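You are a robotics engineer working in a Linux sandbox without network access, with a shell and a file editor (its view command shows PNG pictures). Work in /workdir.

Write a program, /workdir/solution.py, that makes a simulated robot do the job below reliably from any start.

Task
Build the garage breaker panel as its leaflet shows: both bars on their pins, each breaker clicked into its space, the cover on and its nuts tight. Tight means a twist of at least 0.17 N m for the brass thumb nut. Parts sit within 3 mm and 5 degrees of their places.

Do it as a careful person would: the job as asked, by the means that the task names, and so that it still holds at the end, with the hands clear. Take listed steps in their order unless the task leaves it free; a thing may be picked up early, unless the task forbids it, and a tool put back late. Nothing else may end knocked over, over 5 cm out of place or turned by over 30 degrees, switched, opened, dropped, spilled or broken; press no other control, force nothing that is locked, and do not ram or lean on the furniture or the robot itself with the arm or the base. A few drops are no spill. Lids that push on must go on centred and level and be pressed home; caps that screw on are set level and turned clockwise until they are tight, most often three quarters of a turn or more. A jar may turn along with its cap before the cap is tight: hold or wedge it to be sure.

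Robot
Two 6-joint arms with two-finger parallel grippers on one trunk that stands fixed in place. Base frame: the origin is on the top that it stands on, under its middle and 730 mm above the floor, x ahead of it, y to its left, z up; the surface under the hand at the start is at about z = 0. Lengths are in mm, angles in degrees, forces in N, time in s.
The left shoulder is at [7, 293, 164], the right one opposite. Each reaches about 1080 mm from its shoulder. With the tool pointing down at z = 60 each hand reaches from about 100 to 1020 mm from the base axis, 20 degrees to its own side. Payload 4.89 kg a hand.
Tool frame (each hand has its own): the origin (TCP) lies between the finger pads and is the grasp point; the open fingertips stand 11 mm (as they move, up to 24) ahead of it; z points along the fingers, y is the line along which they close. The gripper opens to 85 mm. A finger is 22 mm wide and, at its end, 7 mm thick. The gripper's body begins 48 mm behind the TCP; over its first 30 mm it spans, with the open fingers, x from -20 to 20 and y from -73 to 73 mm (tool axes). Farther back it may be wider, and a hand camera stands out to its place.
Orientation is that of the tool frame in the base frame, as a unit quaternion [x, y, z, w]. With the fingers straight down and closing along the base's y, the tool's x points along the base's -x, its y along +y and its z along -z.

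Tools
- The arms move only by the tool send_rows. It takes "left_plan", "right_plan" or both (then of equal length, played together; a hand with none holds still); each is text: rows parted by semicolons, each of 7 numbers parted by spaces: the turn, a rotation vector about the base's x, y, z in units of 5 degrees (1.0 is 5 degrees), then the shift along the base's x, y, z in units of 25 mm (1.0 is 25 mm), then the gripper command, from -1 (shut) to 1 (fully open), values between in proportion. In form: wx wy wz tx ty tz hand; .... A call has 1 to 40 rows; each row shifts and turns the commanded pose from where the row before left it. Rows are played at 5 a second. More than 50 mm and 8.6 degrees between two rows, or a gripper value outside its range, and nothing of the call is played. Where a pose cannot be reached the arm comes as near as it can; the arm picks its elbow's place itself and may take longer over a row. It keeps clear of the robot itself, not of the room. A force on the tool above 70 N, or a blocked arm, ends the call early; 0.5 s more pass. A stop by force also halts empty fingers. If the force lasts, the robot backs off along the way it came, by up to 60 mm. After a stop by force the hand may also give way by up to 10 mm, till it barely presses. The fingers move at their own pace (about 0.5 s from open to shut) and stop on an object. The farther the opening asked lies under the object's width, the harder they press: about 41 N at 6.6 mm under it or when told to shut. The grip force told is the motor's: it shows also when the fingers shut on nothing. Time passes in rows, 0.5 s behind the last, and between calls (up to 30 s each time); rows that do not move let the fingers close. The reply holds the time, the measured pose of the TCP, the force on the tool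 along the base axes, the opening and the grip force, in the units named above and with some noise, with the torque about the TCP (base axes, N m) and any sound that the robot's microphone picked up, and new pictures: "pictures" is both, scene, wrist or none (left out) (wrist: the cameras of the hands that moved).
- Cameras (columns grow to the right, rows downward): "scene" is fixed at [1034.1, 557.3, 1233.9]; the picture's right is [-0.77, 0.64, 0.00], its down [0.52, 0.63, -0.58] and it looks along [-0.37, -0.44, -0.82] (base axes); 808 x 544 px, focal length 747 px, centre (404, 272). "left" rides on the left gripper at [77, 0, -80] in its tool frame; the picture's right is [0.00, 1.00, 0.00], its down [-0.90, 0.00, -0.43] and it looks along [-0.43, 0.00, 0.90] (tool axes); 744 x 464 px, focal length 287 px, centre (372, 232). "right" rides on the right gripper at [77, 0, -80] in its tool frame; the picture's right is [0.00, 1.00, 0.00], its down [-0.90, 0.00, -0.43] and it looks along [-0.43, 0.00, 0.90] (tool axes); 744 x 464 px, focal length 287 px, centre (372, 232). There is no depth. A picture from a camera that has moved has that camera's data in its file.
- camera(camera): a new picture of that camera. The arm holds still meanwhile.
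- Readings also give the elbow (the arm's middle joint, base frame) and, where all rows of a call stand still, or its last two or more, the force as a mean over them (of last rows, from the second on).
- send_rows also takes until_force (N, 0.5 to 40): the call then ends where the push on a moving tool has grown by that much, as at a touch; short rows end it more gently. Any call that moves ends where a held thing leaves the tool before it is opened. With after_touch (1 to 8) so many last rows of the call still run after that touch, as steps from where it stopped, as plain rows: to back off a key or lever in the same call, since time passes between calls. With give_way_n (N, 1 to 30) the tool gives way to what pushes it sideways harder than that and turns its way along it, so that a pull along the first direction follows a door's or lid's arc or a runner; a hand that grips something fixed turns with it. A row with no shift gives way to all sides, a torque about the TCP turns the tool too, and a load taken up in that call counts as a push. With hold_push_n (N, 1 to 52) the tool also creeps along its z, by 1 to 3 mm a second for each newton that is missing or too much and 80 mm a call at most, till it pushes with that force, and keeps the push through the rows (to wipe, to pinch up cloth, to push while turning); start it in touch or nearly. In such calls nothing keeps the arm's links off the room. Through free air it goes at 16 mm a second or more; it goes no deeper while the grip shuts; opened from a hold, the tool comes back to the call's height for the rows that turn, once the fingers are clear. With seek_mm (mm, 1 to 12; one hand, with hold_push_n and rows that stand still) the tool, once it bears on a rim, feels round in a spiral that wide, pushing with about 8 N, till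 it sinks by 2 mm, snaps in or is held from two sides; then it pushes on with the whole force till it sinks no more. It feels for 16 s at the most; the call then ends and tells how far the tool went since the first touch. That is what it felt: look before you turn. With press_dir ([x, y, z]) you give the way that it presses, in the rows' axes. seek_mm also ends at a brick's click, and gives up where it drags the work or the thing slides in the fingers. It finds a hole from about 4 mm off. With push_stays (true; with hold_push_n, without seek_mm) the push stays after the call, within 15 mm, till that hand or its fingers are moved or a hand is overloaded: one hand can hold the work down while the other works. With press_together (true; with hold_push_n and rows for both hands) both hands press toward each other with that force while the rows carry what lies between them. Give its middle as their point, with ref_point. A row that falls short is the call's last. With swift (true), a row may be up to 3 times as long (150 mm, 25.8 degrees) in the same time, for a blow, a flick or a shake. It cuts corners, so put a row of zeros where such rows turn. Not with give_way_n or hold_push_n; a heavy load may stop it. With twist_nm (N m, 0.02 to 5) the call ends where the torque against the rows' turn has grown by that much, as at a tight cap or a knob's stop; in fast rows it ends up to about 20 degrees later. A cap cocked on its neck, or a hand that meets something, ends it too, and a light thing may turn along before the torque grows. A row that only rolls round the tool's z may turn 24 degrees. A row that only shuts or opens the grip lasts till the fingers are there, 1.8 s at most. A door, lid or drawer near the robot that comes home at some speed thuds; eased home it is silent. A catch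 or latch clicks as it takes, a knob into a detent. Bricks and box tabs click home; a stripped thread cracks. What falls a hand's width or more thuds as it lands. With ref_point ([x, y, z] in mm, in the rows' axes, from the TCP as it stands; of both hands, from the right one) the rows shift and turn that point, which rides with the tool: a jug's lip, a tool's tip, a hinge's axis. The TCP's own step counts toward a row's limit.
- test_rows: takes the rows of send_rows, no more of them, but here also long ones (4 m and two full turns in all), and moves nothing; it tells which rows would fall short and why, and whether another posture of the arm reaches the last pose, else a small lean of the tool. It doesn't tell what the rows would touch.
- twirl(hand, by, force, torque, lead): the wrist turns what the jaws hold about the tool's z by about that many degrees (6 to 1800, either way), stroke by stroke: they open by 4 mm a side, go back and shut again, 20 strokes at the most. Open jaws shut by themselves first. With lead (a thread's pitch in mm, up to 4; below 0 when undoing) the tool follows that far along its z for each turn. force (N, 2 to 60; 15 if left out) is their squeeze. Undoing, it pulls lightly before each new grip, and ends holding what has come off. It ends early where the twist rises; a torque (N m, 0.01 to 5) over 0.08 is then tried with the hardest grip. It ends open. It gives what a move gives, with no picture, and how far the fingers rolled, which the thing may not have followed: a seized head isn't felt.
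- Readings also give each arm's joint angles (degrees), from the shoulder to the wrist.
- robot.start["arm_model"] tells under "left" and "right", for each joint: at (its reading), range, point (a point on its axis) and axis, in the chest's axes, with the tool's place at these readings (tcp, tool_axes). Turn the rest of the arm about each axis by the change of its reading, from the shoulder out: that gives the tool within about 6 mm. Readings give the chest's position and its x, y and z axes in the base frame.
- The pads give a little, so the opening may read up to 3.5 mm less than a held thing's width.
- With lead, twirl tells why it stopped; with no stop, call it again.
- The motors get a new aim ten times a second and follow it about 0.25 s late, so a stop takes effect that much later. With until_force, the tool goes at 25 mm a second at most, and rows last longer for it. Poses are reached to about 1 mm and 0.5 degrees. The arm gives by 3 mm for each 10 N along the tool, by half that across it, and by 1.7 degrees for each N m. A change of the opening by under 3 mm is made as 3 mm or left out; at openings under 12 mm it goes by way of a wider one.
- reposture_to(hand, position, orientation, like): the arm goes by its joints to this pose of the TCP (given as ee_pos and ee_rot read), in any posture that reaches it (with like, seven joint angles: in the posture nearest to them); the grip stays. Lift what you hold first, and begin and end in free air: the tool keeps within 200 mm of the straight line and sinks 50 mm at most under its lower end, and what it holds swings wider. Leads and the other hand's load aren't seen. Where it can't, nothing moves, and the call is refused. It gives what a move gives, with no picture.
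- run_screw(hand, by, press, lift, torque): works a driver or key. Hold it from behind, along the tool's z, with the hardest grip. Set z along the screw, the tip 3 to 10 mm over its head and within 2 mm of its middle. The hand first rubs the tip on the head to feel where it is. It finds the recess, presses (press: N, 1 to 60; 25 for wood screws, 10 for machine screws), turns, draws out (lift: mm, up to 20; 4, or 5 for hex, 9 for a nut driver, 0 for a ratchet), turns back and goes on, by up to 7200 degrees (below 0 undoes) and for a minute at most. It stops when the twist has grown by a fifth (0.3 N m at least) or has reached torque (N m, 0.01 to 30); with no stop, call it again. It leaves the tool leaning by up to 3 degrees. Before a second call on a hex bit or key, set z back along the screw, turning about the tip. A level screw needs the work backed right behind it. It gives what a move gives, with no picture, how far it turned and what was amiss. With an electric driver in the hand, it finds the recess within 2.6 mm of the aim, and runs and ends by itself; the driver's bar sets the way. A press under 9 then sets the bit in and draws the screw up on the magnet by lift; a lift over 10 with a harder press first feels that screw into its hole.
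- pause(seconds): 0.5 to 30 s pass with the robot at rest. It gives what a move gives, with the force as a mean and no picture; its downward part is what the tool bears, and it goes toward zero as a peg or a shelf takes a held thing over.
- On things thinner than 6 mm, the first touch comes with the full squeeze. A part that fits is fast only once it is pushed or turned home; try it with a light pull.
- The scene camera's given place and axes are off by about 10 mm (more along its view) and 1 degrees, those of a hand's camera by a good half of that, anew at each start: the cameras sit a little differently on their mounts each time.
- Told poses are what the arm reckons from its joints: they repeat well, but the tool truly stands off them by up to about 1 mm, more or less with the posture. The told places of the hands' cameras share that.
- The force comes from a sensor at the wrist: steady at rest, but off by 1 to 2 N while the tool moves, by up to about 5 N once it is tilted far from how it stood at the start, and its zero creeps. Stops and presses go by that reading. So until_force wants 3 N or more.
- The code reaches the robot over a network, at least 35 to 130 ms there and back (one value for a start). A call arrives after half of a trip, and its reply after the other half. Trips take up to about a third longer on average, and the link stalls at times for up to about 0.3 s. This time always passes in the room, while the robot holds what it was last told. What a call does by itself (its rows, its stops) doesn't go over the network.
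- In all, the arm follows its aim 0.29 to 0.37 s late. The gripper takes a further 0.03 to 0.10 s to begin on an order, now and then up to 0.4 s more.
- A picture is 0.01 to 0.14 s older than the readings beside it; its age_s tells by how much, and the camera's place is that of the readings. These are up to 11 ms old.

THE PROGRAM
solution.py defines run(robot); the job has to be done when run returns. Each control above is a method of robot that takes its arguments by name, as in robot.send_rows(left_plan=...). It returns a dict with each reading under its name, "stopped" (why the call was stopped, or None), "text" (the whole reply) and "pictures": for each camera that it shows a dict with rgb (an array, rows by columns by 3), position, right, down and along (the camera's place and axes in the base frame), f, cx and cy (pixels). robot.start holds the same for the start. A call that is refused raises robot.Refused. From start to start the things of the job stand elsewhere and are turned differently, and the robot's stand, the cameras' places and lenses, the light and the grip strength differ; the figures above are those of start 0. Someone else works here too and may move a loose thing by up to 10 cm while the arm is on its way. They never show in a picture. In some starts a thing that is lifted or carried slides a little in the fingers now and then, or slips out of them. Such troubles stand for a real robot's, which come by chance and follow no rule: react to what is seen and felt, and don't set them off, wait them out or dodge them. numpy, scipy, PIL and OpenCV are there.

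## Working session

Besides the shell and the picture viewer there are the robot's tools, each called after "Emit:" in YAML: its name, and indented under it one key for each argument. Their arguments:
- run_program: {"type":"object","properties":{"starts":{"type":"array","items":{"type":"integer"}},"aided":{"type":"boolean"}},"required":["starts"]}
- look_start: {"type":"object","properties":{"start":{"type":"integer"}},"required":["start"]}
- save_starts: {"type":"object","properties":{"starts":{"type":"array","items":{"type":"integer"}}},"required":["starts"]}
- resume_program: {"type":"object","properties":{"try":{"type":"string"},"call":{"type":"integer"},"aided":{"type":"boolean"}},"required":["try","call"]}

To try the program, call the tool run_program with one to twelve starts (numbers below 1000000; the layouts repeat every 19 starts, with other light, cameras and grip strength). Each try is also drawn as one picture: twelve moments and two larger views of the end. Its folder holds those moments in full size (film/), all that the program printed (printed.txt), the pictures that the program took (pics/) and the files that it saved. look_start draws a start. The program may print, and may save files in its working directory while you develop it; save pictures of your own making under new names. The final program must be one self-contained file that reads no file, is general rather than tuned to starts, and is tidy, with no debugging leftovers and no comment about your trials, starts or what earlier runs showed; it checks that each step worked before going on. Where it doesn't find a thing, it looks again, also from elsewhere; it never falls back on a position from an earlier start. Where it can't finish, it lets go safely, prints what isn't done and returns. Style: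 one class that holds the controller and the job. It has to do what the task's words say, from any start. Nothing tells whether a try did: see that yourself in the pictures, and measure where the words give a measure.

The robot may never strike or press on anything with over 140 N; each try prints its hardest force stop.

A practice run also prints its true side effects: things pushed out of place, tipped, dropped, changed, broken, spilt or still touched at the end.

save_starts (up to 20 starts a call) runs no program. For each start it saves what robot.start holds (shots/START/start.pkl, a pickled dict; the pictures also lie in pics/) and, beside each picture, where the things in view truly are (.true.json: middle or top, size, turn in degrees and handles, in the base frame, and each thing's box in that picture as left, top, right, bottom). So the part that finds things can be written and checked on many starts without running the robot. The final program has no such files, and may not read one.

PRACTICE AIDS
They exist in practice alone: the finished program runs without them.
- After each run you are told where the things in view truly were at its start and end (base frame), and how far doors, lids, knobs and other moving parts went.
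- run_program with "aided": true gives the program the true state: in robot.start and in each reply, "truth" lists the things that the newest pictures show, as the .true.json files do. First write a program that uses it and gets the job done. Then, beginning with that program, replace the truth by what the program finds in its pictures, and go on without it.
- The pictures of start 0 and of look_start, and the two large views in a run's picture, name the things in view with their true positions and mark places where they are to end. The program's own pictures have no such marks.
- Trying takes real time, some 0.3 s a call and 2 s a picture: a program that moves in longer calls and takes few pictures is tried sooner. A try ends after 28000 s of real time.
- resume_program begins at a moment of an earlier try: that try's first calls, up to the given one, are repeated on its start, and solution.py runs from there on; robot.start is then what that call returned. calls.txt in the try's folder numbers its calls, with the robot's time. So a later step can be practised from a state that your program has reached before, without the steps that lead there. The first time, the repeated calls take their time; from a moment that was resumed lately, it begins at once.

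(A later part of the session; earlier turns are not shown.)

```bash
cd /workdir && ls && wc -l src/* && cat mk.sh && cat src/60_job.py
```

```text
ba0.py
ba1.py
cal0.pkl
data.py
detect_test.txt
dev0.py
devwrap.txt
drops.py
dv.py
ed.py
fake.py
fall.py
g0.py
lib0.py
lib1.py
memlog.sh
mk.sh
mont.py
only_bars.txt
par.sh
pics
plan_test.txt
runs
shots
solution.py
src
start0
stress.txt
v
   216 src/10_geom.py
   165 src/20_view.py
   167 src/30_models.py
    74 src/40_fit.py
   373 src/45_find.py
   169 src/50_grasps.py
   823 src/60_job.py
  1987 total
#!/bin/bash
# mk.sh final | dev [RUN CALL]
cd /workdir; cat src/*.py > solution.py
if [ "$1" != final ]; then cat devwrap.txt >> solution.py; [ -n "$2" ] && sed -i "s/^RESUME = None/RESUME = ('$2', $3)/" solution.py; fi
python -c "import ast;ast.parse(open('/workdir/solution.py').read())" && wc -l solution.py


# ---------------------------------------------------------------- the job

PARK = {"left": shift(450, 410, 380) @ DOWN, "right": shift(450, -410, 380) @ DOWN}
SURVEY = ((430, 300, 0, 10), (560, 250, 0, 10), (520, 290, -80, 0), (570, 30, 0, 15), (530, 40, 80, 5), (380, 60, 0, 5))
TABLE = box(-300, 1500, -1200, 1200, -200, 0)[None]
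# Furniture beyond the board's ends is kept clear of, and more so on the leaflet's side (+y).
BEYOND = np.array([box(end * near, end * 1200, front, 900, 0, top) for end in (-1, 1)
                   for near, front, top in ((535, -150, 155), (740, -150, 200), (585, 170, 275))])
STANDOFF, HOVER, THREAD, TWIST, LEAFLET_SLIDE = 80.0, 95.0, 6.0, 0.27, 36.0
LEAST_RATING, FAIR_RATING, SURE_RATING = 0.13, 0.17, 0.22
# How much wider than a part the fingers open in the panel; from what height it is felt into its seat, and to what.
RELEASE = {"silver": 4.5, "copper": 4.5, "cover": 9}
ENTRY = {"silver": (15, 3), "copper": (15, 3), "cover": (21, 3), "nut": (19, THREAD + 3)}


def beneath(place):
    """The column of air under a pose."""
    return placed(shift(*place[:2, 3]), box(-40, 40, -40, 40, 200, place[2, 3])[None])


def plan_of(cost, part, hand, grasp, final=None, meeting=None, spot=None):
    """A part is taken by a hand, and then set in, passed to the other hand at a meeting, or left on a spot."""
    return SimpleNamespace(cost=cost, part=part, hand=hand, grasp=grasp, final=final, meeting=meeting, spot=spot)


class PanelJob:
    """Finds the parts, plans how to hold each, and builds them into the panel."""

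    def __init__(self, robot):
        self.robot, self.reading = robot, robot.start
        self.troubles = (RuntimeError, robot.Refused)
        chest = np.array(robot.start["chest position"])
        self.arms = {hand: (chest + robot.start["arm_model"][hand]["point"][0], side)
                     for hand, side in zip(HANDS, (-1, 1))}
        self.parked = {hand: np.r_[arm_forward(*arm, arm_inverse(*arm, PARK[hand]))[1],
                                   placed(PARK[hand], sweep(OPEN, OPEN, 0)), beneath(PARK[hand])] for hand, arm in self.arms.items()}
        self.opening = dict.fromkeys(HANDS, OPEN)
        self.held = dict.fromkeys(HANDS)
        self.mounts = dict.fromkeys(HANDS, np.eye(4))
        self.woods = dict.fromkeys(HANDS, np.zeros(3))
        self.random = np.random.default_rng(0)
        self.board = self.panel = self.bare_wood = None
        self.leaflet = self.leaflet_home = None
        self.ground = TABLE
        self.loose, self.fitted = [], []
        self.assembly = joined([(SHAPES["panel"], np.eye(4))])
        self.setbacks, self.snapped = 0, False

    # ------------------------------------------------------------ what is where

    def tool(self, hand):
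        return pose(self.reading[f"{hand}_ee_pos"], Rotation.from_quat(self.reading[f"{hand}_ee_rot"]).as_matrix())

    def joints(self, hand):
        return np.delete(self.reading[f"{hand}_joint angles"], 2)

    def width(self, hand):
        return float(np.clip(self.reading[f"{hand}_grip_width"], 0, OPEN))

    def hand_boxes(self, hand):
        """The gripper and what it holds, in the tool's frame."""
        part = self.held[hand]
        if part:
            return np.concatenate([gripper_boxes(part.width), solid(part.kind, part.grip)])
        return np.concatenate([gripper_boxes(self.width(hand)), gripper_boxes(self.opening[hand])])

    def arm_boxes(self, hand):
        links = arm_forward(*self.arms[hand], self.joints(hand))[1]
        return np.concatenate([links, placed(self.tool(hand), self.hand_boxes(hand))])

    def parts_boxes(self, *without):
        return np.concatenate([NO_BOXES] + [solid(p.kind, p.place) for p in self.loose
                                            if all(p is not other for other in without)])

    def things(self, *without):
        """All that stands on the ground, as boxes."""
        fixed = ((self.leaflet, SHAPES["leaflet"].boxes), (self.board, BEYOND), (self.panel, self.assembly.boxes))
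        return np.concatenate([placed(*entry) for entry in fixed if entry[0] is not None] + [self.parts_boxes(*without)])

    def scenery(self, *without):
        return np.concatenate([self.ground, self.things(*without)])

    def forget(self, *parts):
        self.loose = [p for p in self.loose if all(p is not part for part in parts)]

    # ------------------------------------------------------------ moving

    def note(self, reply):
        """Takes in a reply and gives the reason for its stop, if any. Notices what has left the fingers."""
        self.reading = reply
        self.snapped |= "heard: snap" in reply["text"]
        for hand, part in self.held.items():
            if part and not self.holds(hand, part.width):
                self.held[hand], self.opening[hand] = None, part.width + 6
                raise RuntimeError(f"the {part.kind} part slipped out of the {hand} hand")
        return reply["stopped"]

    def holds(self, hand, width):
        return max(1.5, width - 4.5) < self.width(hand) < width + 3

    def send(self, hand, path, still=0, **options):
        """Plays a list of poses from where the tool is, then rows at rest."""
        poses = [self.tool(hand), *path]
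        rows = [np.r_[rotation / 5, way / 25] for way, rotation in map(difference, poses, poses[1:])]
        rows = [" ".join(f"{value:.4f}" for value in (*row, 2 * self.opening[hand] / OPEN - 1))
                for row in rows + [np.zeros(6)] * still]
        for first in range(0, len(rows), 40):
            stop = self.note(self.robot.send_rows(**{f"{hand}_plan": ";".join(rows[first:first + 40])}, **options))
            if stop:
                return stop
        return None

    def grip(self, hand, opening):
        self.opening[hand] = float(np.clip(opening, 0, OPEN))
        self.send(hand, [], still=2)

    def move(self, hand, *goals, step=30.0, still=1, **options):
        """Goes straight from pose to pose. Tells whether something stopped it."""
        path = [p for start, goal in zip((self.tool(hand), *goals), goals) for p in line(start, goal, step)]
        return bool(self.send(hand, path, still, **options))

    def reach(self, hand, tool, obstacles):
        """The joint angles for a tool pose at which the arm is clear of the obstacles, its hand and the other arm."""
        joints = arm_inverse(*self.arms[hand], tool)
        if joints is not None:
            links, gripper = arm_forward(*self.arms[hand], joints)[1], placed(tool, sweep(OPEN, OPEN, 0))
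            if (arm_gap(links, obstacles, 6) > max(0, 4 - self.setbacks) and gap(gripper, links[:3], 16) > 15
                    and gap(np.r_[links, gripper], self.parked[OTHER[hand]], 26) > 25):
                return joints
        return None

    def detours(self, hand, start, goal):
        """Lists of postures to pass through on a way: none, raised ones, then any between here and home."""
        yield []
        for rise in (40, 90, 160):
            first, last = (arm_inverse(*self.arms[hand], shift(z=rise) @ end) for end in (start, goal))
            yield from (vias for vias in ([first], [last], [first, last]) if all(v is not None for v in vias))
        ends = [arm_inverse(*self.arms[hand], end) for end in (start, goal, PARK[hand])]
        ends = np.array([end for end in ends if end is not None])
        for count in np.repeat((1, 2), 150):
            shares = self.random.dirichlet(np.ones(len(ends)), (count, 6))
            vias = (shares * ends.T).sum(-1) + self.random.normal(0, 12, (count, 6))
            yield list(np.clip(vias, JOINT_LOW, JOINT_HIGH))

    def route(self, hand, goal):
        """Poses along a way by the joints that keeps clear of everything and does not dip."""
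        arm, own, start = self.arms[hand], self.hand_boxes(hand), self.tool(hand)
        ends = [self.joints(hand), arm_inverse(*arm, goal)]
        if ends[1] is None:
            raise RuntimeError(f"the {hand} hand cannot reach that far")
        obstacles = np.concatenate([self.things(), self.arm_boxes(OTHER[hand])])

        def clearances(joints):
            tool, links = arm_forward(*arm, joints)
            boxes = placed(tool, own)
            return np.array([gap(boxes, obstacles, 25), arm_gap(links, obstacles, 9), gap(boxes, links[:3], 20),
                             min(corners(boxes)[..., 2].min(), 275 if self.board is None else 100)])

        least = np.minimum(*map(clearances, ends)) - (2, 1, 2, 8)
        step = 30.0 if self.held[hand] else 47.0
        for vias in self.detours(hand, start, goal):
            postures = [ends[0], *vias, ends[1]]
            fine = np.concatenate([np.linspace(a, b, 2 + int(abs(b - a).max()))[1:]
                                   for a, b in zip(postures, postures[1:])])
            if all((clearances(joints) >= least).all() for joints in self.random.permutation(fine[::2])):
                path, tools = [start], [arm_forward(*arm, joints)[0] for joints in fine[:-1]] + [goal]
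                for tool, following in zip(tools, tools[1:]):
                    if (np.array(distance(path[-1], following)) > (step, 8.3)).any():
                        path += line(path[-1], tool)
                return path[1:] + line(path[-1], goal)
        raise RuntimeError(f"no clear way for the {hand} hand")

    def travel(self, hand, goal, opening=None):
        if opening is not None:
            self.opening[hand] = opening
        stop = self.send(hand, self.route(hand, goal), still=2)
        if stop or (np.array(distance(self.tool(hand), goal)) > (8, 3)).any():
            raise RuntimeError(f"the {hand} hand did not arrive: {stop}")

    def park(self, hand):
        if distance(self.tool(hand), PARK[hand])[0] > 20:
            self.travel(hand, PARK[hand])

    def back_off(self, hand):
        self.move(hand, self.tool(hand) @ shift(z=-STANDOFF), still=2)

    # ------------------------------------------------------------ looking

    def view_of(self, hand, picture):
        boxes = [placed(self.tool(h), gripper_boxes(self.width(h))) for h in HANDS] + [self.arm_boxes(OTHER[hand])[:6]]
        return mount_view(take_view(picture, hand, np.concatenate(boxes)), self.mounts[hand], self.woods[hand])

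    def look(self, hand):
        return self.view_of(hand, self.robot.camera(camera=hand)["pictures"][hand])

    def survey(self, spread):
        """Pictures of the whole bench from both hands; spread scatters the places they are taken from."""
        views = []
        for hand, sign in zip(HANDS, (1, -1)):
            self.park(OTHER[hand])
            for entry in SURVEY:
                x, y, yaw, tilt = entry + spread * self.random.uniform(-1, 1, 4) * (60, 60, 30, 8)
                goal = shift(x, sign * y, 310 - 30 * spread) @ turn(Z, sign * yaw) @ turn(Y, tilt) @ DOWN
                clear = gap(placed(goal, gripper_boxes(OPEN)), self.things()) > 25
                if clear and self.reach(hand, goal, self.things()) is not None:
                    self.travel(hand, goal, OPEN)
                    views.append(self.look(hand))
            self.park(hand)
        return views

    def true_up(self, views, landmarks=()):
        """Learns how each camera sits on its mount and how it shows colours."""
        self.mounts = calibrate(views, landmarks)
        self.woods = {hand: wood_tones([view for view in views if view.hand == hand]) for hand in HANDS}
        for view in views:
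            mount_view(view, self.mounts[view.hand], self.woods[view.hand])

    def get_bearings(self):
        """Calibrates the cameras and finds the board, the leaflet and the parts."""
        views = [self.view_of(hand, self.robot.start["pictures"][hand]) for hand in HANDS]
        for hand in sorted(HANDS, key=lambda h: -abs(self.tool(h)[1, 3])):
            self.move(hand, shift(z=PARK[hand][2, 3] - self.tool(hand)[2, 3]) @ self.tool(hand))
            self.park(hand)
        for spread in (0, 0.3, 0.3):
            views += self.survey(spread)
            self.true_up(views)
            board, board_quality = find_board(views)
            panel, panel_quality = find_panel(self.assembly, views)
            leaflet, leaflet_quality = find_leaflet(views, board)
            if min(board_quality, panel_quality, leaflet_quality / 2) > 0.15:
                break
        else:
            raise RuntimeError("the board, the panel and the leaflet were not all found")
        self.true_up(views, [(SHAPES["board"], board), (self.assembly, panel)])
        board, _ = fit(SHAPES["board"], board, views, sigma=LEVEL)
        self.board = board @ turn(Z, 180 * (moved(inverse(board), leaflet[:3, 3])[1] < 0))
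        self.leaflet_home = leaflet
        self.ground = np.concatenate([TABLE, solid("board", board)])
        self.take_stock(views)
        for part in self.loose:
            if part.kind in (*BARS, "cover") and part.place[2, 3] > BOARD + 4:
                length, breadth = (35, 16) if part.kind in BARS else (110, 70)
                blocks = box(-length, length, -breadth, breadth, BOARD - part.place[2, 3], 0)
                self.ground = np.concatenate([self.ground, placed(part.place, blocks[None])])

    def review(self, views, parts):
        """Refits those of the parts that the views show. Gives the ones that are no longer there."""
        gone = []
        for part in parts:
            others, near = self.scenery(part), showing(views, part.place[:3, 3])
            if sum(len(visible_edges(SHAPES[part.kind], part.place, view, others)[0]) for view in near) >= 45:
                freedom = 5 if len(near) > 1 and part.kind in POLES else 0.2
                place, rating = rated(part.kind, part.place, near, others, sigma=(8, 8, freedom, freedom, freedom, 8))
                if rating < LEAST_RATING:
                    gone.append(part)
                else:
                    part.place = settled(part.kind, place, self.ground)
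        return gone

    def close_looks(self, point):
        """Pictures of a point from close by, from up to three sides."""
        views, sights, things = [], [], self.things()
        hands = sorted(HANDS, key=lambda h: self.arms[h][1] * point[1])
        leans = [np.eye(4)] + [turn(yaw[:3, 1], tilt) for tilt in (25, 45) for yaw in YAWS[::4]]
< truncated lines 311-560 >
...ce, self.panel @ seat)
        return way < (9 if part.kind == "nut" else 3) and angle < 6

    # ------------------------------------------------------------ handling

    def take(self, hand, part, place, grasp):
        """Comes in from the stand-off and grips a part that is at this pose."""
        goal = place @ grasp.tool
        lined_up = goal @ shift(z=(inverse(goal) @ self.tool(hand))[2, 3] + 10)
        if self.move(hand, lined_up, goal, step=10.0, until_force=7) and distance(self.tool(hand), goal)[0] > 2:
            raise RuntimeError(f"the fingers met something on the way to the {part.kind} part")
        self.grip(hand, 0)
        if not self.holds(hand, grasp.width):
            self.grip(hand, grasp.opening)
            raise RuntimeError(f"the fingers did not close on the {part.kind} part")
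        off = (inverse(self.tool(hand)) @ goal)[:3, 3]
        self.held[OTHER[hand]], self.held[hand] = None, part
        part.width, part.grip = grasp.width, shift(off[0], 0, off[2]) @ inverse(grasp.tool)

    def pick(self, plan):
        """Looks at the part from close by and grips it. Gives False if what it sees calls for a new plan."""
        part, hand, grasp, before = plan.part, plan.hand, plan.grasp, plan.part.place
        self.park(OTHER[hand])
        self.travel(hand, before @ grasp.tool @ shift(z=-STANDOFF), grasp.opening)
        view = self.look(hand)
        self.review([view], [p for p in self.loose if p is not part and distance(p.place, before)[0] < 150])
        if self.review([view], [part]):
            self.forget(part)
            raise RuntimeError(f"the {part.kind} part is not where it was")
        if part.kind in POLES:
            part.place = right_way_round(part.kind, part.place, [view], self.scenery(part), 0.3)
        fingers = placed(part.place @ grasp.tool, sweep(grasp.width, grasp.opening, STANDOFF))
        if (np.array(distance(part.place, before)) > (10, 20)).any() or gap(fingers, self.scenery(part)) < 0.3:
            return False
        self.take(hand, part, part.place, grasp)
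        self.forget(part)
        return True

    def lift(self, hand):
        part, start = self.held[hand], self.tool(hand)
        if self.move(hand, shift(z=15) @ start, step=5.0, still=0, until_force=18):
            raise RuntimeError(f"the {part.kind} part is held fast")
        rise = max(20, HOVER + BOARD - lowest(part.kind, start @ part.grip))
        self.move(hand, shift(z=rise) @ start, step=20.0)

    def release(self, hand, extra):
        part, self.held[hand] = self.held[hand], None
        part.place = self.tool(hand) @ part.grip
        self.grip(hand, part.width + extra)
        return part

    def hand_over(self, giver, final, meeting):
        taker, part = OTHER[giver], self.held[giver]
        self.travel(giver, meeting @ inverse(part.grip))
        self.travel(taker, meeting @ final.tool @ shift(z=-60), final.opening)
        view = self.look(taker)
        self.gauge(giver, view)
        place, width = self.tool(giver) @ part.grip, part.width
        if part.kind in BARS and not shows_screws(place, view):
            raise RuntimeError(f"the {part.kind} bar is held the wrong way up")
        final = min(final_grasps(part.kind), key=lambda g: distance(place @ g.tool, self.tool(taker))[1])
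        if (not can_pass(grasp_of(inverse(part.grip), width), final, 0)
                or self.reach(taker, place @ final.tool, self.things()) is None):
            raise RuntimeError(f"the {part.kind} part has slid too far to be passed on")
        self.take(taker, part, place, final)
        self.grip(giver, width + 11)
        self.back_off(giver)
        self.park(giver)

    def set_down(self, hand, place):
        part = self.held[hand]
        self.travel(hand, shift(z=HOVER - 10) @ place @ inverse(part.grip))
        try:
            self.gauge(hand, self.look(hand))
        except RuntimeError as trouble:
            print(trouble)
        goal = place @ inverse(part.grip)
        if not self.move(hand, shift(z=HOVER - 20) @ goal, shift(z=6) @ goal, step=10.0, still=0, until_force=6):
            self.move(hand, shift(z=-4) @ goal, step=1.0, until_force=4)
        self.release(hand, 11)
        self.back_off(hand)
        self.inspect(part.kind, solid(part.kind, part.place)[0, :3])

    def lower(self, hand, seat):
        """Brings the held part over its seat and lets it down into it. Gives the seat's pose as seen."""
        part = self.held[hand]
        seating = self.seating(hand, part.kind, seat, grasp_of(inverse(part.grip), part.width))
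        if not seating:
            raise RuntimeError(f"the {part.kind} part cannot be set in as it is held")
        seat, hover = seating[1], HOVER - seat[2, 3]
        self.travel(hand, self.panel @ shift(z=hover) @ seat @ inverse(part.grip))
        for _ in range(3):
            view = self.look(hand)
            self.gauge(hand, view)
            place = self.sight(hand, view, seat)
            if not self.seating(hand, part.kind, seat, grasp_of(inverse(part.grip), part.width)):
                raise RuntimeError(f"the {part.kind} part has slid too far to be set in")
            if self.feel_in(hand, place, hover):
                return place
        raise RuntimeError(f"the {part.kind} part does not go into its seat")

    def feel_in(self, hand, place, hover):
        """Lets the held part down into its seat, and feels round for it if need be; else rises again."""
        part = self.held[hand]
        entry, slack = ENTRY.get(part.kind, (14, 5.5))
        aside, force = (1.3, 12) if part.kind in POLES else (0, 6)

        def tool_at(x, z):
            return place @ shift(x, 0, z) @ inverse(part.grip)

        def height():
            return (inverse(place) @ self.tool(hand) @ part.grip)[2, 3]

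        if not self.move(hand, tool_at(aside, hover - 5), tool_at(aside, entry), step=10.0, until_force=9):
            self.move(hand, tool_at(aside / 3, entry), tool_at(aside / 3, -4), step=2.0, until_force=force)
            if height() > slack:
                self.send(hand, [], still=3, hold_push_n=max(8, force), seek_mm=3.5, press_dir=[0, 0, -1])
            if height() < slack:
                return True
        self.move(hand, shift(z=hover - height()) @ self.tool(hand), step=10.0, still=2)
        return False

    def click(self, hand):
        """Presses the held breaker down till it snaps. Tells whether it did."""
        for _ in range(2):
            if not self.snapped:
                self.move(hand, shift(z=-28) @ self.tool(hand), step=2.0, until_force=40)
        return self.snapped

    def tighten(self, hand, place):
        """Screws down the nut that sits on its stud between the open fingers."""
        def upright(height):
            return frame(place[:3, 3] + (height + fingertip(24.5)) * Z, -Z, heading)

        heading, height = self.tool(hand)[:3, 1], THREAD + 4
        for _ in range(6):
            self.move(hand, upright(height))
            stop = self.note(self.robot.twirl(hand=hand, by=840, force=25, torque=TWIST, lead=1))
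            self.grip(hand, self.opening[hand])
            if stop and "torque asked" in stop:
                return
            height = max(3.5, self.tool(hand)[2, 3] - fingertip(24.5) - place[2, 3])
        raise RuntimeError("the nut does not get tight")

    def confirm(self, hand, part, seat):
        """Looks whether a part sits in its seat, and if so counts it to the panel."""
        self.back_off(hand)
        view = self.look(hand)
        place = self.sight(hand, view, seat)
        found, rating = rated(part.kind, place, [view], self.things(part), reaches=(6, 5, 4, 3, 2),
                              sigma=(2, 2, 2, 0.5, 0.5, 1))
        way, angle = misfit(part.kind, found, place)
        if rating < (0.6 if part.kind == "nut" else 1) * LEAST_RATING or way > 3 or angle > 4:
            raise RuntimeError(f"the {part.kind} part is not seen in its seat")
        self.forget(part)
        self.fitted.append((SHAPES[part.kind], seat))
        self.assembly = joined([(SHAPES["panel"], np.eye(4))] + self.fitted)

    def slide_leaflet(self, length):
        """Pushes the leaflet along its bottom edge with the back of a shut finger."""
        way, things, options = np.sign(length), self.things(), []
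        for hand, yaw in itertools.product(HANDS, (90, -90)):
            start = self.leaflet @ shift(-245 * way, 58, 119) @ turn(X, 30) @ turn(Z, yaw) @ DOWN
            end = shift(*self.leaflet[:3, 0] * (length + 20 * way)) @ start
            fingers, strain = placed(start, gripper_boxes(0)), self.strain(hand, start, things)
            if strain is not None and gap(fingers, things) > 10 and self.reach(hand, end, self.parts_boxes()) is not None:
                options.append((strain, hand, start, end))
        if not options:
            raise RuntimeError("the leaflet is in the way and cannot be reached")
        _, hand, start, end = min(options, key=lambda o: o[0])
        self.park(OTHER[hand])
        self.grip(hand, 0)
        self.travel(hand, start)
        self.move(hand, end, step=4.0, until_force=15)
        self.move(hand, start, step=15.0)
        self.leaflet = self.leaflet @ shift(length)
        self.park(hand)
        self.take_stock(self.survey(0))

    def make_room(self, kind, seat):
        """Slides the leaflet a little to one side of its place, if an arm then gets past it to a part."""
        here, home = self.leaflet, (inverse(self.leaflet) @ self.leaflet_home)[0, 3]
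        for share, side in itertools.product((0.6, 1), (-LEAFLET_SLIDE, LEAFLET_SLIDE)):
            self.leaflet = here @ shift(home + share * side)
            helps = abs(home + side) > 8 and self.plan(kind, seat)
            self.leaflet = here
            if helps:
                return self.slide_leaflet(home + side)
        raise RuntimeError(f"no {kind} part can be taken")

    def carry_out(self, plan, seat):
        """Takes a part and leaves it on its spot or in the seat. In the seat, gives the hand and the seat as seen."""
        part, hand = plan.part, plan.hand
        if not self.pick(plan):
            return None
        self.lift(hand)
        if plan.spot is not None:
            self.set_down(hand, plan.spot)
            return None
        if plan.final:
            self.hand_over(hand, plan.final, plan.meeting)
            hand = OTHER[hand]
        self.snapped = False
        place = self.lower(hand, seat)
        if part.kind in POLES and not self.click(hand):
            raise RuntimeError(f"the {part.kind} breaker did not click")
        self.release(hand, RELEASE.get(part.kind, 10))
        return hand, place

    def revisit(self, part, seat):
        """Goes back to a part that lies in its seat, and presses a breaker home. Gives the hand and the seat as seen."""
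        self.forget(part)
        options = [(*seating, hand, grasp) for hand, grasp in itertools.product(HANDS, final_grasps(part.kind))
                   if (seating := self.seating(hand, part.kind, seat, grasp))]
        if not options:
            raise RuntimeError(f"the {part.kind} part cannot be reached in its seat")
        _, seat, hand, grasp = min(options, key=lambda o: o[0] + o[3].cost)
        self.park(OTHER[hand])
        self.travel(hand, self.panel @ seat @ grasp.tool @ shift(z=-STANDOFF), grasp.width + 10)
        place = self.sight(hand, self.look(hand), seat)
        if part.kind in POLES:
            self.snapped = False
            self.take(hand, part, place @ shift(z=2), grasp)
            self.click(hand)
            self.release(hand, 10)
        return hand, place

    def advance(self, kind, seat):
        """Plans and makes one move toward filling a seat. Tells whether it is filled."""
        part, seated = next((p for p in self.loose if p.kind == kind and self.sits_in(p, seat)), None), None
        if part:
            seated = self.revisit(part, seat)
        elif plan := self.plan(kind, seat):
            part, seated = plan.part, self.carry_out(plan, seat)
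        else:
            self.make_room(kind, seat)
        if not seated:
            return False
        hand, place = seated
        part.place = self.panel @ seat
        self.loose.append(part)
        if kind == "nut":
            self.tighten(hand, place)
        self.confirm(hand, part, seat)
        return True

    # ------------------------------------------------------------ the whole job

    def put_away(self, hand):
        """Leaves the held part on a free spot."""
        part = self.held[hand]
        if lowest(part.kind, self.tool(hand) @ part.grip) < HOVER:
            self.lift(hand)
        grasp = grasp_of(inverse(part.grip), part.width)
        places = (self.free_place(hand, part.kind, grasp, rest, self.tool(hand), must_go_on=False)
                  for rest in rests(part.kind, grasp))
        self.set_down(hand, next((place for place in places if place is not None), part.place))

    def let_go(self):
        """Empties both hands as gently as can be, and parks them."""
        for hand in sorted(HANDS, key=lambda h: bool(self.held[h])):
            if self.held[hand]:
                try:
                    self.put_away(hand)
                except self.troubles as trouble:
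                    print(trouble)
            if self.held[hand]:
                self.move(hand, shift(z=-self.tool(hand)[2, 3]) @ self.tool(hand), step=5.0, until_force=6)
                self.release(hand, 8)
            obstacles = np.concatenate([self.scenery(), self.arm_boxes(OTHER[hand])])
            if gap(placed(self.tool(hand), self.hand_boxes(hand)), obstacles) < 30:
                self.grip(hand, self.opening[hand])
                self.back_off(hand)
            self.park(hand)

    def install(self, kind, seat):
        self.setbacks, upset = 0, False
        for _ in range(20):
            try:
                if upset:
                    self.let_go()
                    self.take_stock(self.survey(min(1, (self.setbacks - 1) / 2)))
                    upset = False
                if self.advance(kind, seat):
                    return
            except self.troubles as trouble:
                self.setbacks, upset = self.setbacks + 1, True
                print(f"Setback: {trouble}.")
                if self.setbacks > 7:
                    break
        raise RuntimeError(f"the {kind} part could not be built in")

    def build(self):
        try:
            self.get_bearings()
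            while len(self.fitted) < len(STEPS):
                self.install(*STEPS[len(self.fitted)])
            print("The panel is built.")
        except self.troubles as trouble:
            print(f"Stopped: {trouble}. Not done:", ", ".join(kind for kind, _ in STEPS[len(self.fitted):]))
        try:
            self.let_go()
        except self.troubles as trouble:
            print(f"The hands are not parked: {trouble}.")


def run(robot):
    PanelJob(robot).build()
```

```bash
cd /workdir && sed -n 300,565p src/60_job.py
```

```text
        for kind in ("cover", *POLES, *BARS, "nut"):
            count = self.missing(kind)
            found = find_parts(kind, count, views, self.scenery(), self.board)[:count + 2] if count else []
            for place, rating in found:
                if rating > SURE_RATING and self.missing(kind):
                    self.loose.append(SimpleNamespace(kind=kind, place=place))
                elif rating > 0.02:
                    doubtful.append((kind, solid(kind, place)[0, :3]))
        self.forget(*self.review(views, self.loose))
        kind, seat = STEPS[len(self.fitted)]
        place, rating = rated(kind, panel @ shift(z=2) @ seat, views, self.things(), sigma=(2, 2, 4, 1, 1, 1))
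        if rating > FAIR_RATING and self.missing(kind):
            self.loose.append(SimpleNamespace(kind=kind, place=place))
        for kind, point in doubtful:
            if self.missing(kind):
                self.inspect(kind, point)

    def gauge(self, hand, view):
        """Measures how the held part sits in the fingers; it may have slid or swung between the pads."""
        part, tool = self.held[hand], self.tool(hand)
        slides = [shift(x, 0, z) for x, z in ((0, 0), (0, 6), (0, 12), (6, 0), (-6, 0))] + [turn(Y, 14), turn(Y, -14)]
        fits = [rated(part.kind, tool @ slide @ part.grip, [view], NO_BOXES, reaches=(10, 8, 5, 4, 3, 2),
                      sigma=(5, 0.3, 5, 0.1, 3, 0.1), axes=tool[:3, :3]) for slide in slides]
        place, rating = max(fits, key=lambda f: f[1] / (1 + np.dot(distance(f[0], tool @ part.grip), (0.03, 0.01))))
        if rating < LEAST_RATING:
            raise RuntimeError(f"the {part.kind} part is not seen in the {hand} hand")
        if part.kind in POLES:
            place = right_way_round(part.kind, place, [view], NO_BOXES, 0.2)
        part.grip = inverse(tool) @ place

    def sight(self, hand, view, seat):
        """Where a seat in the panel lies as this view shows it, so that the arm's own error drops out."""
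        part = self.held[hand]
        others = np.concatenate([self.parts_boxes(), solid(part.kind, self.tool(hand) @ part.grip) if part else NO_BOXES])
        panel, quality = fit(self.assembly, self.panel, [view], others, (6, 5, 4, 3, 2, 2), (3, 3, 0.1, 0.03, 0.03, 2))
        if quality < 0.15 or distance(panel, self.panel)[0] > 6:
            raise RuntimeError("the panel is not where it was")
        if abs(seat[2, 3] - NUT_SEAT) < 0.1 and part:
            stud, quality = fit(SHAPES["stud"], panel @ seat, [view], others, (4, 3, 2, 2), (1, 1) + (0.01,) * 4)
            if quality > 0.3:
                return stud
        return panel @ seat

    # ------------------------------------------------------------ planning

    def picks(self, kind, place, grasps, things, enough=16):
        """Costs, hands and grasps with which a part at this pose can be taken, the easiest first.

        After setbacks the costs are shaken up, so that another way is tried.
        """
        found, likes = [], np.array(like_turns(kind))
        tools = (place @ likes)[:, None] @ np.reshape([g.tool for g in grasps], (-1, 4, 4))
        tips = np.reshape([g.tips for g in grasps], (-1, 4, 3))
        grounded = inside(np.array([moved(place @ like, tips) for like in likes]), self.ground, 1.4).any(-1)
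        tilts = np.degrees(np.arccos(np.clip(-tools[..., 2, 2], -1, 1)))
        costs = tilts / 25 + [g.cost for g in grasps] + self.random.uniform(0, max(0, self.setbacks - 1), tilts.shape)
        for i, k in sorted(zip(*np.nonzero((tilts <= STEEPEST) & ~grounded)), key=costs.__getitem__):
            grasp = grasp_of(likes[i] @ grasps[k].tool, grasps[k].width)
            for extra, grasp.opening in ((0, grasp.opening), (1, grasp.width + 6)):
                boxes = placed(tools[i, k], sweep(grasp.width, grasp.opening, STANDOFF))
                room = gap(boxes, things, 8) if gap(boxes, self.ground, 2) > 1.4 else 0
                if room > 1.4:
                    strains = ((hand, self.strain(hand, tools[i, k], things)) for hand in HANDS)
                    found += [(costs[i, k] + extra + (8 - room) / 3 + strain, hand, grasp)
                              for hand, strain in strains if strain is not None]
                    break
            if len(found) >= enough:
                break
        return sorted(found, key=lambda f: f[0])

    def strain(self, hand, tool, things, roll_cost=0.002):
        """The cost of the posture for a tool pose; None if the arm cannot get there from behind and from above."""
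        ways = (tool @ shift(z=-STANDOFF), shift(z=HOVER) @ tool, tool @ shift(z=-STANDOFF / 2))
        joints = self.reach(hand, tool, things)
        if joints is None or any(self.reach(hand, way, things) is None for way in ways):
            return None
        return abs(joints[[0, 1, 5]]) @ (0.01, 0.01, roll_cost)

    def pinned(self, part, *without):
        """Whether another part lies in the way of lifting this one."""
        others = self.parts_boxes(part, *without)
        return any(gap(solid(part.kind, shift(z=rise) @ part.place), others, 1) < -2.5 for rise in (8, 20, 40))

    def seating(self, hand, kind, seat, grasp):
        """The cost and the turn of a seat at which a hand can leave a part that it holds so; None if there is none."""
        things, options = self.things(), []
        boxes = sweep(grasp.width, grasp.width + RELEASE.get(kind, 10), STANDOFF)
        for like in like_turns(kind):
            tool = self.panel @ seat @ like @ grasp.tool
            strain = self.strain(hand, tool, things, 0.02 if kind == "nut" else 0.002)
            if strain is not None and gap(placed(tool, boxes), things, 1) > -0.8:
                options.append((strain, seat @ like))
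        return min(options, key=lambda o: o[0], default=None)

    def meeting(self, giver, grasp, final):
        """A pose in the air at which one hand can pass a part to the other, or None."""
        taker, things = OTHER[giver], self.things()
        first, second = grasp.tool[:3, 2], final.tool[:3, 2]
        local = frame((grasp.tool + final.tool)[:3, 3] / 2, first + second + 0.01 * X, first - second)
        away = np.sign(self.board[0, 3] - self.panel[0, 3] + 1e-3)
        for rise, roll, yaw, ahead, aside in itertools.product((170, 230), (0, 25, -25, 50, -50), (0, 25, -25),
                                                               (170 * away, 110 * away, 0), (0, -70, 70)):
            middle = shift(self.panel[0, 3] + ahead, aside, rise) @ turn(Z, yaw) @ turn(Y, roll)
            place = middle @ frame((0, 0, 0), -Z, self.arms[giver][1] * Y) @ inverse(local)
            bodies = []
            for hand, g in ((giver, grasp), (taker, final)):
                tool = place @ g.tool
                joints = [self.reach(hand, t, things) for t in (tool, tool @ shift(z=-STANDOFF), shift(z=-25) @ tool)]
                boxes = placed(tool, sweep(g.width, g.opening, STANDOFF))
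                if any(j is None for j in joints) or gap(boxes, things) < 30:
                    break
                bodies.append((arm_forward(*self.arms[hand], joints[0])[1], boxes))
            else:
                if min(gap(bodies[0][0], np.concatenate(bodies[1])), gap(bodies[1][0], bodies[0][1])) > 40:
                    return place
        return None

    def free_spots(self, kind, origin, things):
        """Level places on bare wood with room round them for a part, near and roomy ones first."""
        radius, spots = np.linalg.norm(corners(SHAPES[kind].boxes)[..., :2], axis=-1).max() + 12, []
        for point in lattice(-480, 480, -300, 300, 0, 0, counts=(33, 21, 1)):
            beyond = (abs(point[:2]) - SHAPES["board"].boxes[0, 3:5]).max()
            if -radius + 10 < beyond < radius + 5:
                continue
            spot = shift(*moved(self.board, point)[:2], BOARD if beyond < 0 else 0)
            row, column = ((spot[:2, 3] - BENCH_LOW) / 5).astype(int)
            wood = self.bare_wood[max(0, row - 9):row + 10, max(0, column - 9):column + 10]
            column_box = placed(spot, box(-radius, radius, -radius, radius, 1, 70)[None])
            room = min(gap(column_box, things, 40), gap(column_box, self.ground[2:], 40) + 15)
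            if room > 8 and wood.size == 19 * 19 and (beyond < 0 or wood.mean() > 0.7):
                awkward = np.maximum(abs(spot[:2, 3] - (520, 0)) - (130, 330), 0).sum() / 30
                spots.append((distance(spot, origin)[0] / 250 - room / 15 + (beyond > 0) + awkward, spot))
        return [spot for _, spot in sorted(spots, key=lambda s: s[0])]

    def goes_on(self, kind, place, things):
        """Whether a part at this pose can be taken on its way into the panel."""
        return bool(self.picks(kind, place, onward_grasps(kind, quarter_turns(place)), things, enough=1))

    def free_place(self, hand, kind, grasp, rest, origin, must_go_on=True, keep_free=NO_BOXES):
        """A pose on a free spot at which a hand can leave a part that it holds so; None if there is none."""
        things, fingers, tries = self.things(), sweep(grasp.width, grasp.width + 11, STANDOFF), 0
        for spot, yaw in itertools.product(self.free_spots(kind, origin, np.r_[things, keep_free])[:40], YAWS[::3]):
            place = spot @ yaw @ rest
            boxes = placed(place @ grasp.tool, fingers)
            if (gap(boxes, things, 6) > 5 and gap(boxes, self.ground, 2) > 1.4
                    and self.strain(hand, place @ grasp.tool, things) is not None):
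                if not must_go_on or self.goes_on(kind, place, things):
                    return place
                tries += 1
                if tries > 20:
                    break
        return None

    def straight_in(self, part, seat):
        if quarter_turns(part.place) < (0.5 if part.kind == "nut" else 1):
            for cost, hand, grasp in self.picks(part.kind, part.place, final_grasps(part.kind), self.things(part)):
                seating = self.seating(hand, part.kind, seat, grasp)
                if seating:
                    return plan_of(cost + seating[0], part, hand, grasp)
        return None

    def handed_over(self, part, seat):
        for cost, hand, grasp in self.picks(part.kind, part.place, passing_grasps(part.kind), self.things(part)):
            for final in final_grasps(part.kind):
                if can_pass(grasp, final) and self.seating(OTHER[hand], part.kind, seat, final):
                    meeting = self.meeting(hand, grasp, final)
                    if meeting is not None:
                        return plan_of(cost, part, hand, grasp, final=final, meeting=meeting)
        return None

    def moved_aside(self, part, keep_free=NO_BOXES):
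        """A plan to take a part and leave it on a free spot, more upright if that can be done."""
        now = int(quarter_turns(part.place) + 0.5)
        for turns in range(min(1, now) if part.kind in POLES else 0, now + 1):
            picks = self.picks(part.kind, part.place, standing_grasps(part.kind, turns), self.things(part))
            options = [(cost + 2 * (1 + (rest @ grasp.tool)[2, 2]), hand, grasp, rest) for cost, hand, grasp in picks
                       for rest in rests(part.kind, grasp) if quarter_turns(rest) == turns]
            for cost, hand, grasp, rest in sorted(options, key=lambda o: o[0])[:8]:
                spot = self.free_place(hand, part.kind, grasp, rest, part.place, keep_free=keep_free)
                if spot is not None:
                    return plan_of(cost + 5 * turns, part, hand, grasp, spot=spot)
        return None

    def cleared(self, part):
        """A plan to move a neighbour that is in a part's way, best one whose going alone frees it."""
        def apart(other):
            return gap(solid(part.kind, part.place), solid(other.kind, other.place), 80)

        def frees(*others):
            grasps = standing_grasps(part.kind, int(quarter_turns(part.place) + 0.5))
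            return not self.pinned(part, *others) and bool(
                self.picks(part.kind, part.place, grasps, self.things(part, *others), enough=1))

        near = [p for p in self.loose if p is not part and p.kind != "cover" and apart(p) < 80]
        if not near or not frees(*near):
            return None
        around = placed(pose(solid(part.kind, part.place)[0, :3]), box(-110, 110, -110, 110, -50, 50)[None])
        plans = (self.moved_aside(other, around) for other in sorted(near, key=lambda p: apart(p) - 80 * frees(p))
                 if not self.pinned(other))
        return next(filter(None, plans), None)

    def plan(self, kind, seat):
        """The next thing to do toward filling a seat; None if no part can be taken."""
        parts = [p for p in self.loose if p.kind == kind]
        if not parts:
            raise RuntimeError(f"no {kind} part is in sight")
        free = [p for p in parts if not self.pinned(p)]
        for way, candidates in ((lambda p: self.straight_in(p, seat), free), (lambda p: self.handed_over(p, seat), free),
                                (self.moved_aside, free), (self.cleared, parts)):
            plans = list(filter(None, map(way, candidates)))
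            if plans:
                return min(plans, key=lambda plan: plan.cost)
        return None

    def sits_in(self, part, seat):
        """Whether a part is already in a seat, if not yet clicked or screwed home."""
        way, angle = misfit(part.kind, part.place, self.panel @ seat)
        return way < (9 if part.kind == "nut" else 3) and angle < 6

    # ------------------------------------------------------------ handling

    def take(self, hand, part, place, grasp):
        """Comes in from the stand-off and grips a part that is at this pose."""
        goal = place @ grasp.tool
        lined_up = goal @ shift(z=(inverse(goal) @ self.tool(hand))[2, 3] + 10)
        if self.move(hand, lined_up, goal, step=10.0, until_force=7) and distance(self.tool(hand), goal)[0] > 2:
            raise RuntimeError(f"the fingers met something on the way to the {part.kind} part")
        self.grip(hand, 0)
        if not self.holds(hand, grasp.width):
            self.grip(hand, grasp.opening)
            raise RuntimeError(f"the fingers did not close on the {part.kind} part")
        off = (inverse(self.tool(hand)) @ goal)[:3, 3]
        self.held[OTHER[hand]], self.held[hand] = None, part
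        part.width, part.grip = grasp.width, shift(off[0], 0, off[2]) @ inverse(grasp.tool)

    def pick(self, plan):
        """Looks at the part from close by and grips it. Gives False if what it sees calls for a new plan."""
        part, hand, grasp, before = plan.part, plan.hand, plan.grasp, plan.part.place
        self.park(OTHER[hand])
        self.travel(hand, before @ grasp.tool @ shift(z=-STANDOFF), grasp.opening)
        view = self.look(hand)
        self.review([view], [p for p in self.loose if p is not part and distance(p.place, before)[0] < 150])
        if self.review([view], [part]):
            self.forget(part)
            raise RuntimeError(f"the {part.kind} part is not where it was")
        if part.kind in POLES:
            part.place = right_way_round(part.kind, part.place, [view], self.scenery(part), 0.3)
        fingers = placed(part.place @ grasp.tool, sweep(grasp.width, grasp.opening, STANDOFF))
        if (np.array(distance(part.place, before)) > (10, 20)).any() or gap(fingers, self.scenery(part)) < 0.3:
            return False
        self.take(hand, part, part.place, grasp)
        self.forget(part)
        return True

    def lift(self, hand):
        part, start = self.held[hand], self.tool(hand)
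        if self.move(hand, shift(z=15) @ start, step=5.0, still=0, until_force=18):
            raise RuntimeError(f"the {part.kind} part is held fast")
        rise = max(20, HOVER + BOARD - lowest(part.kind, start @ part.grip))
        self.move(hand, shift(z=rise) @ start, step=20.0)

    def release(self, hand, extra):
        part, self.held[hand] = self.held[hand], None
        part.place = self.tool(hand) @ part.grip
        self.grip(hand, part.width + extra)
        return part
```

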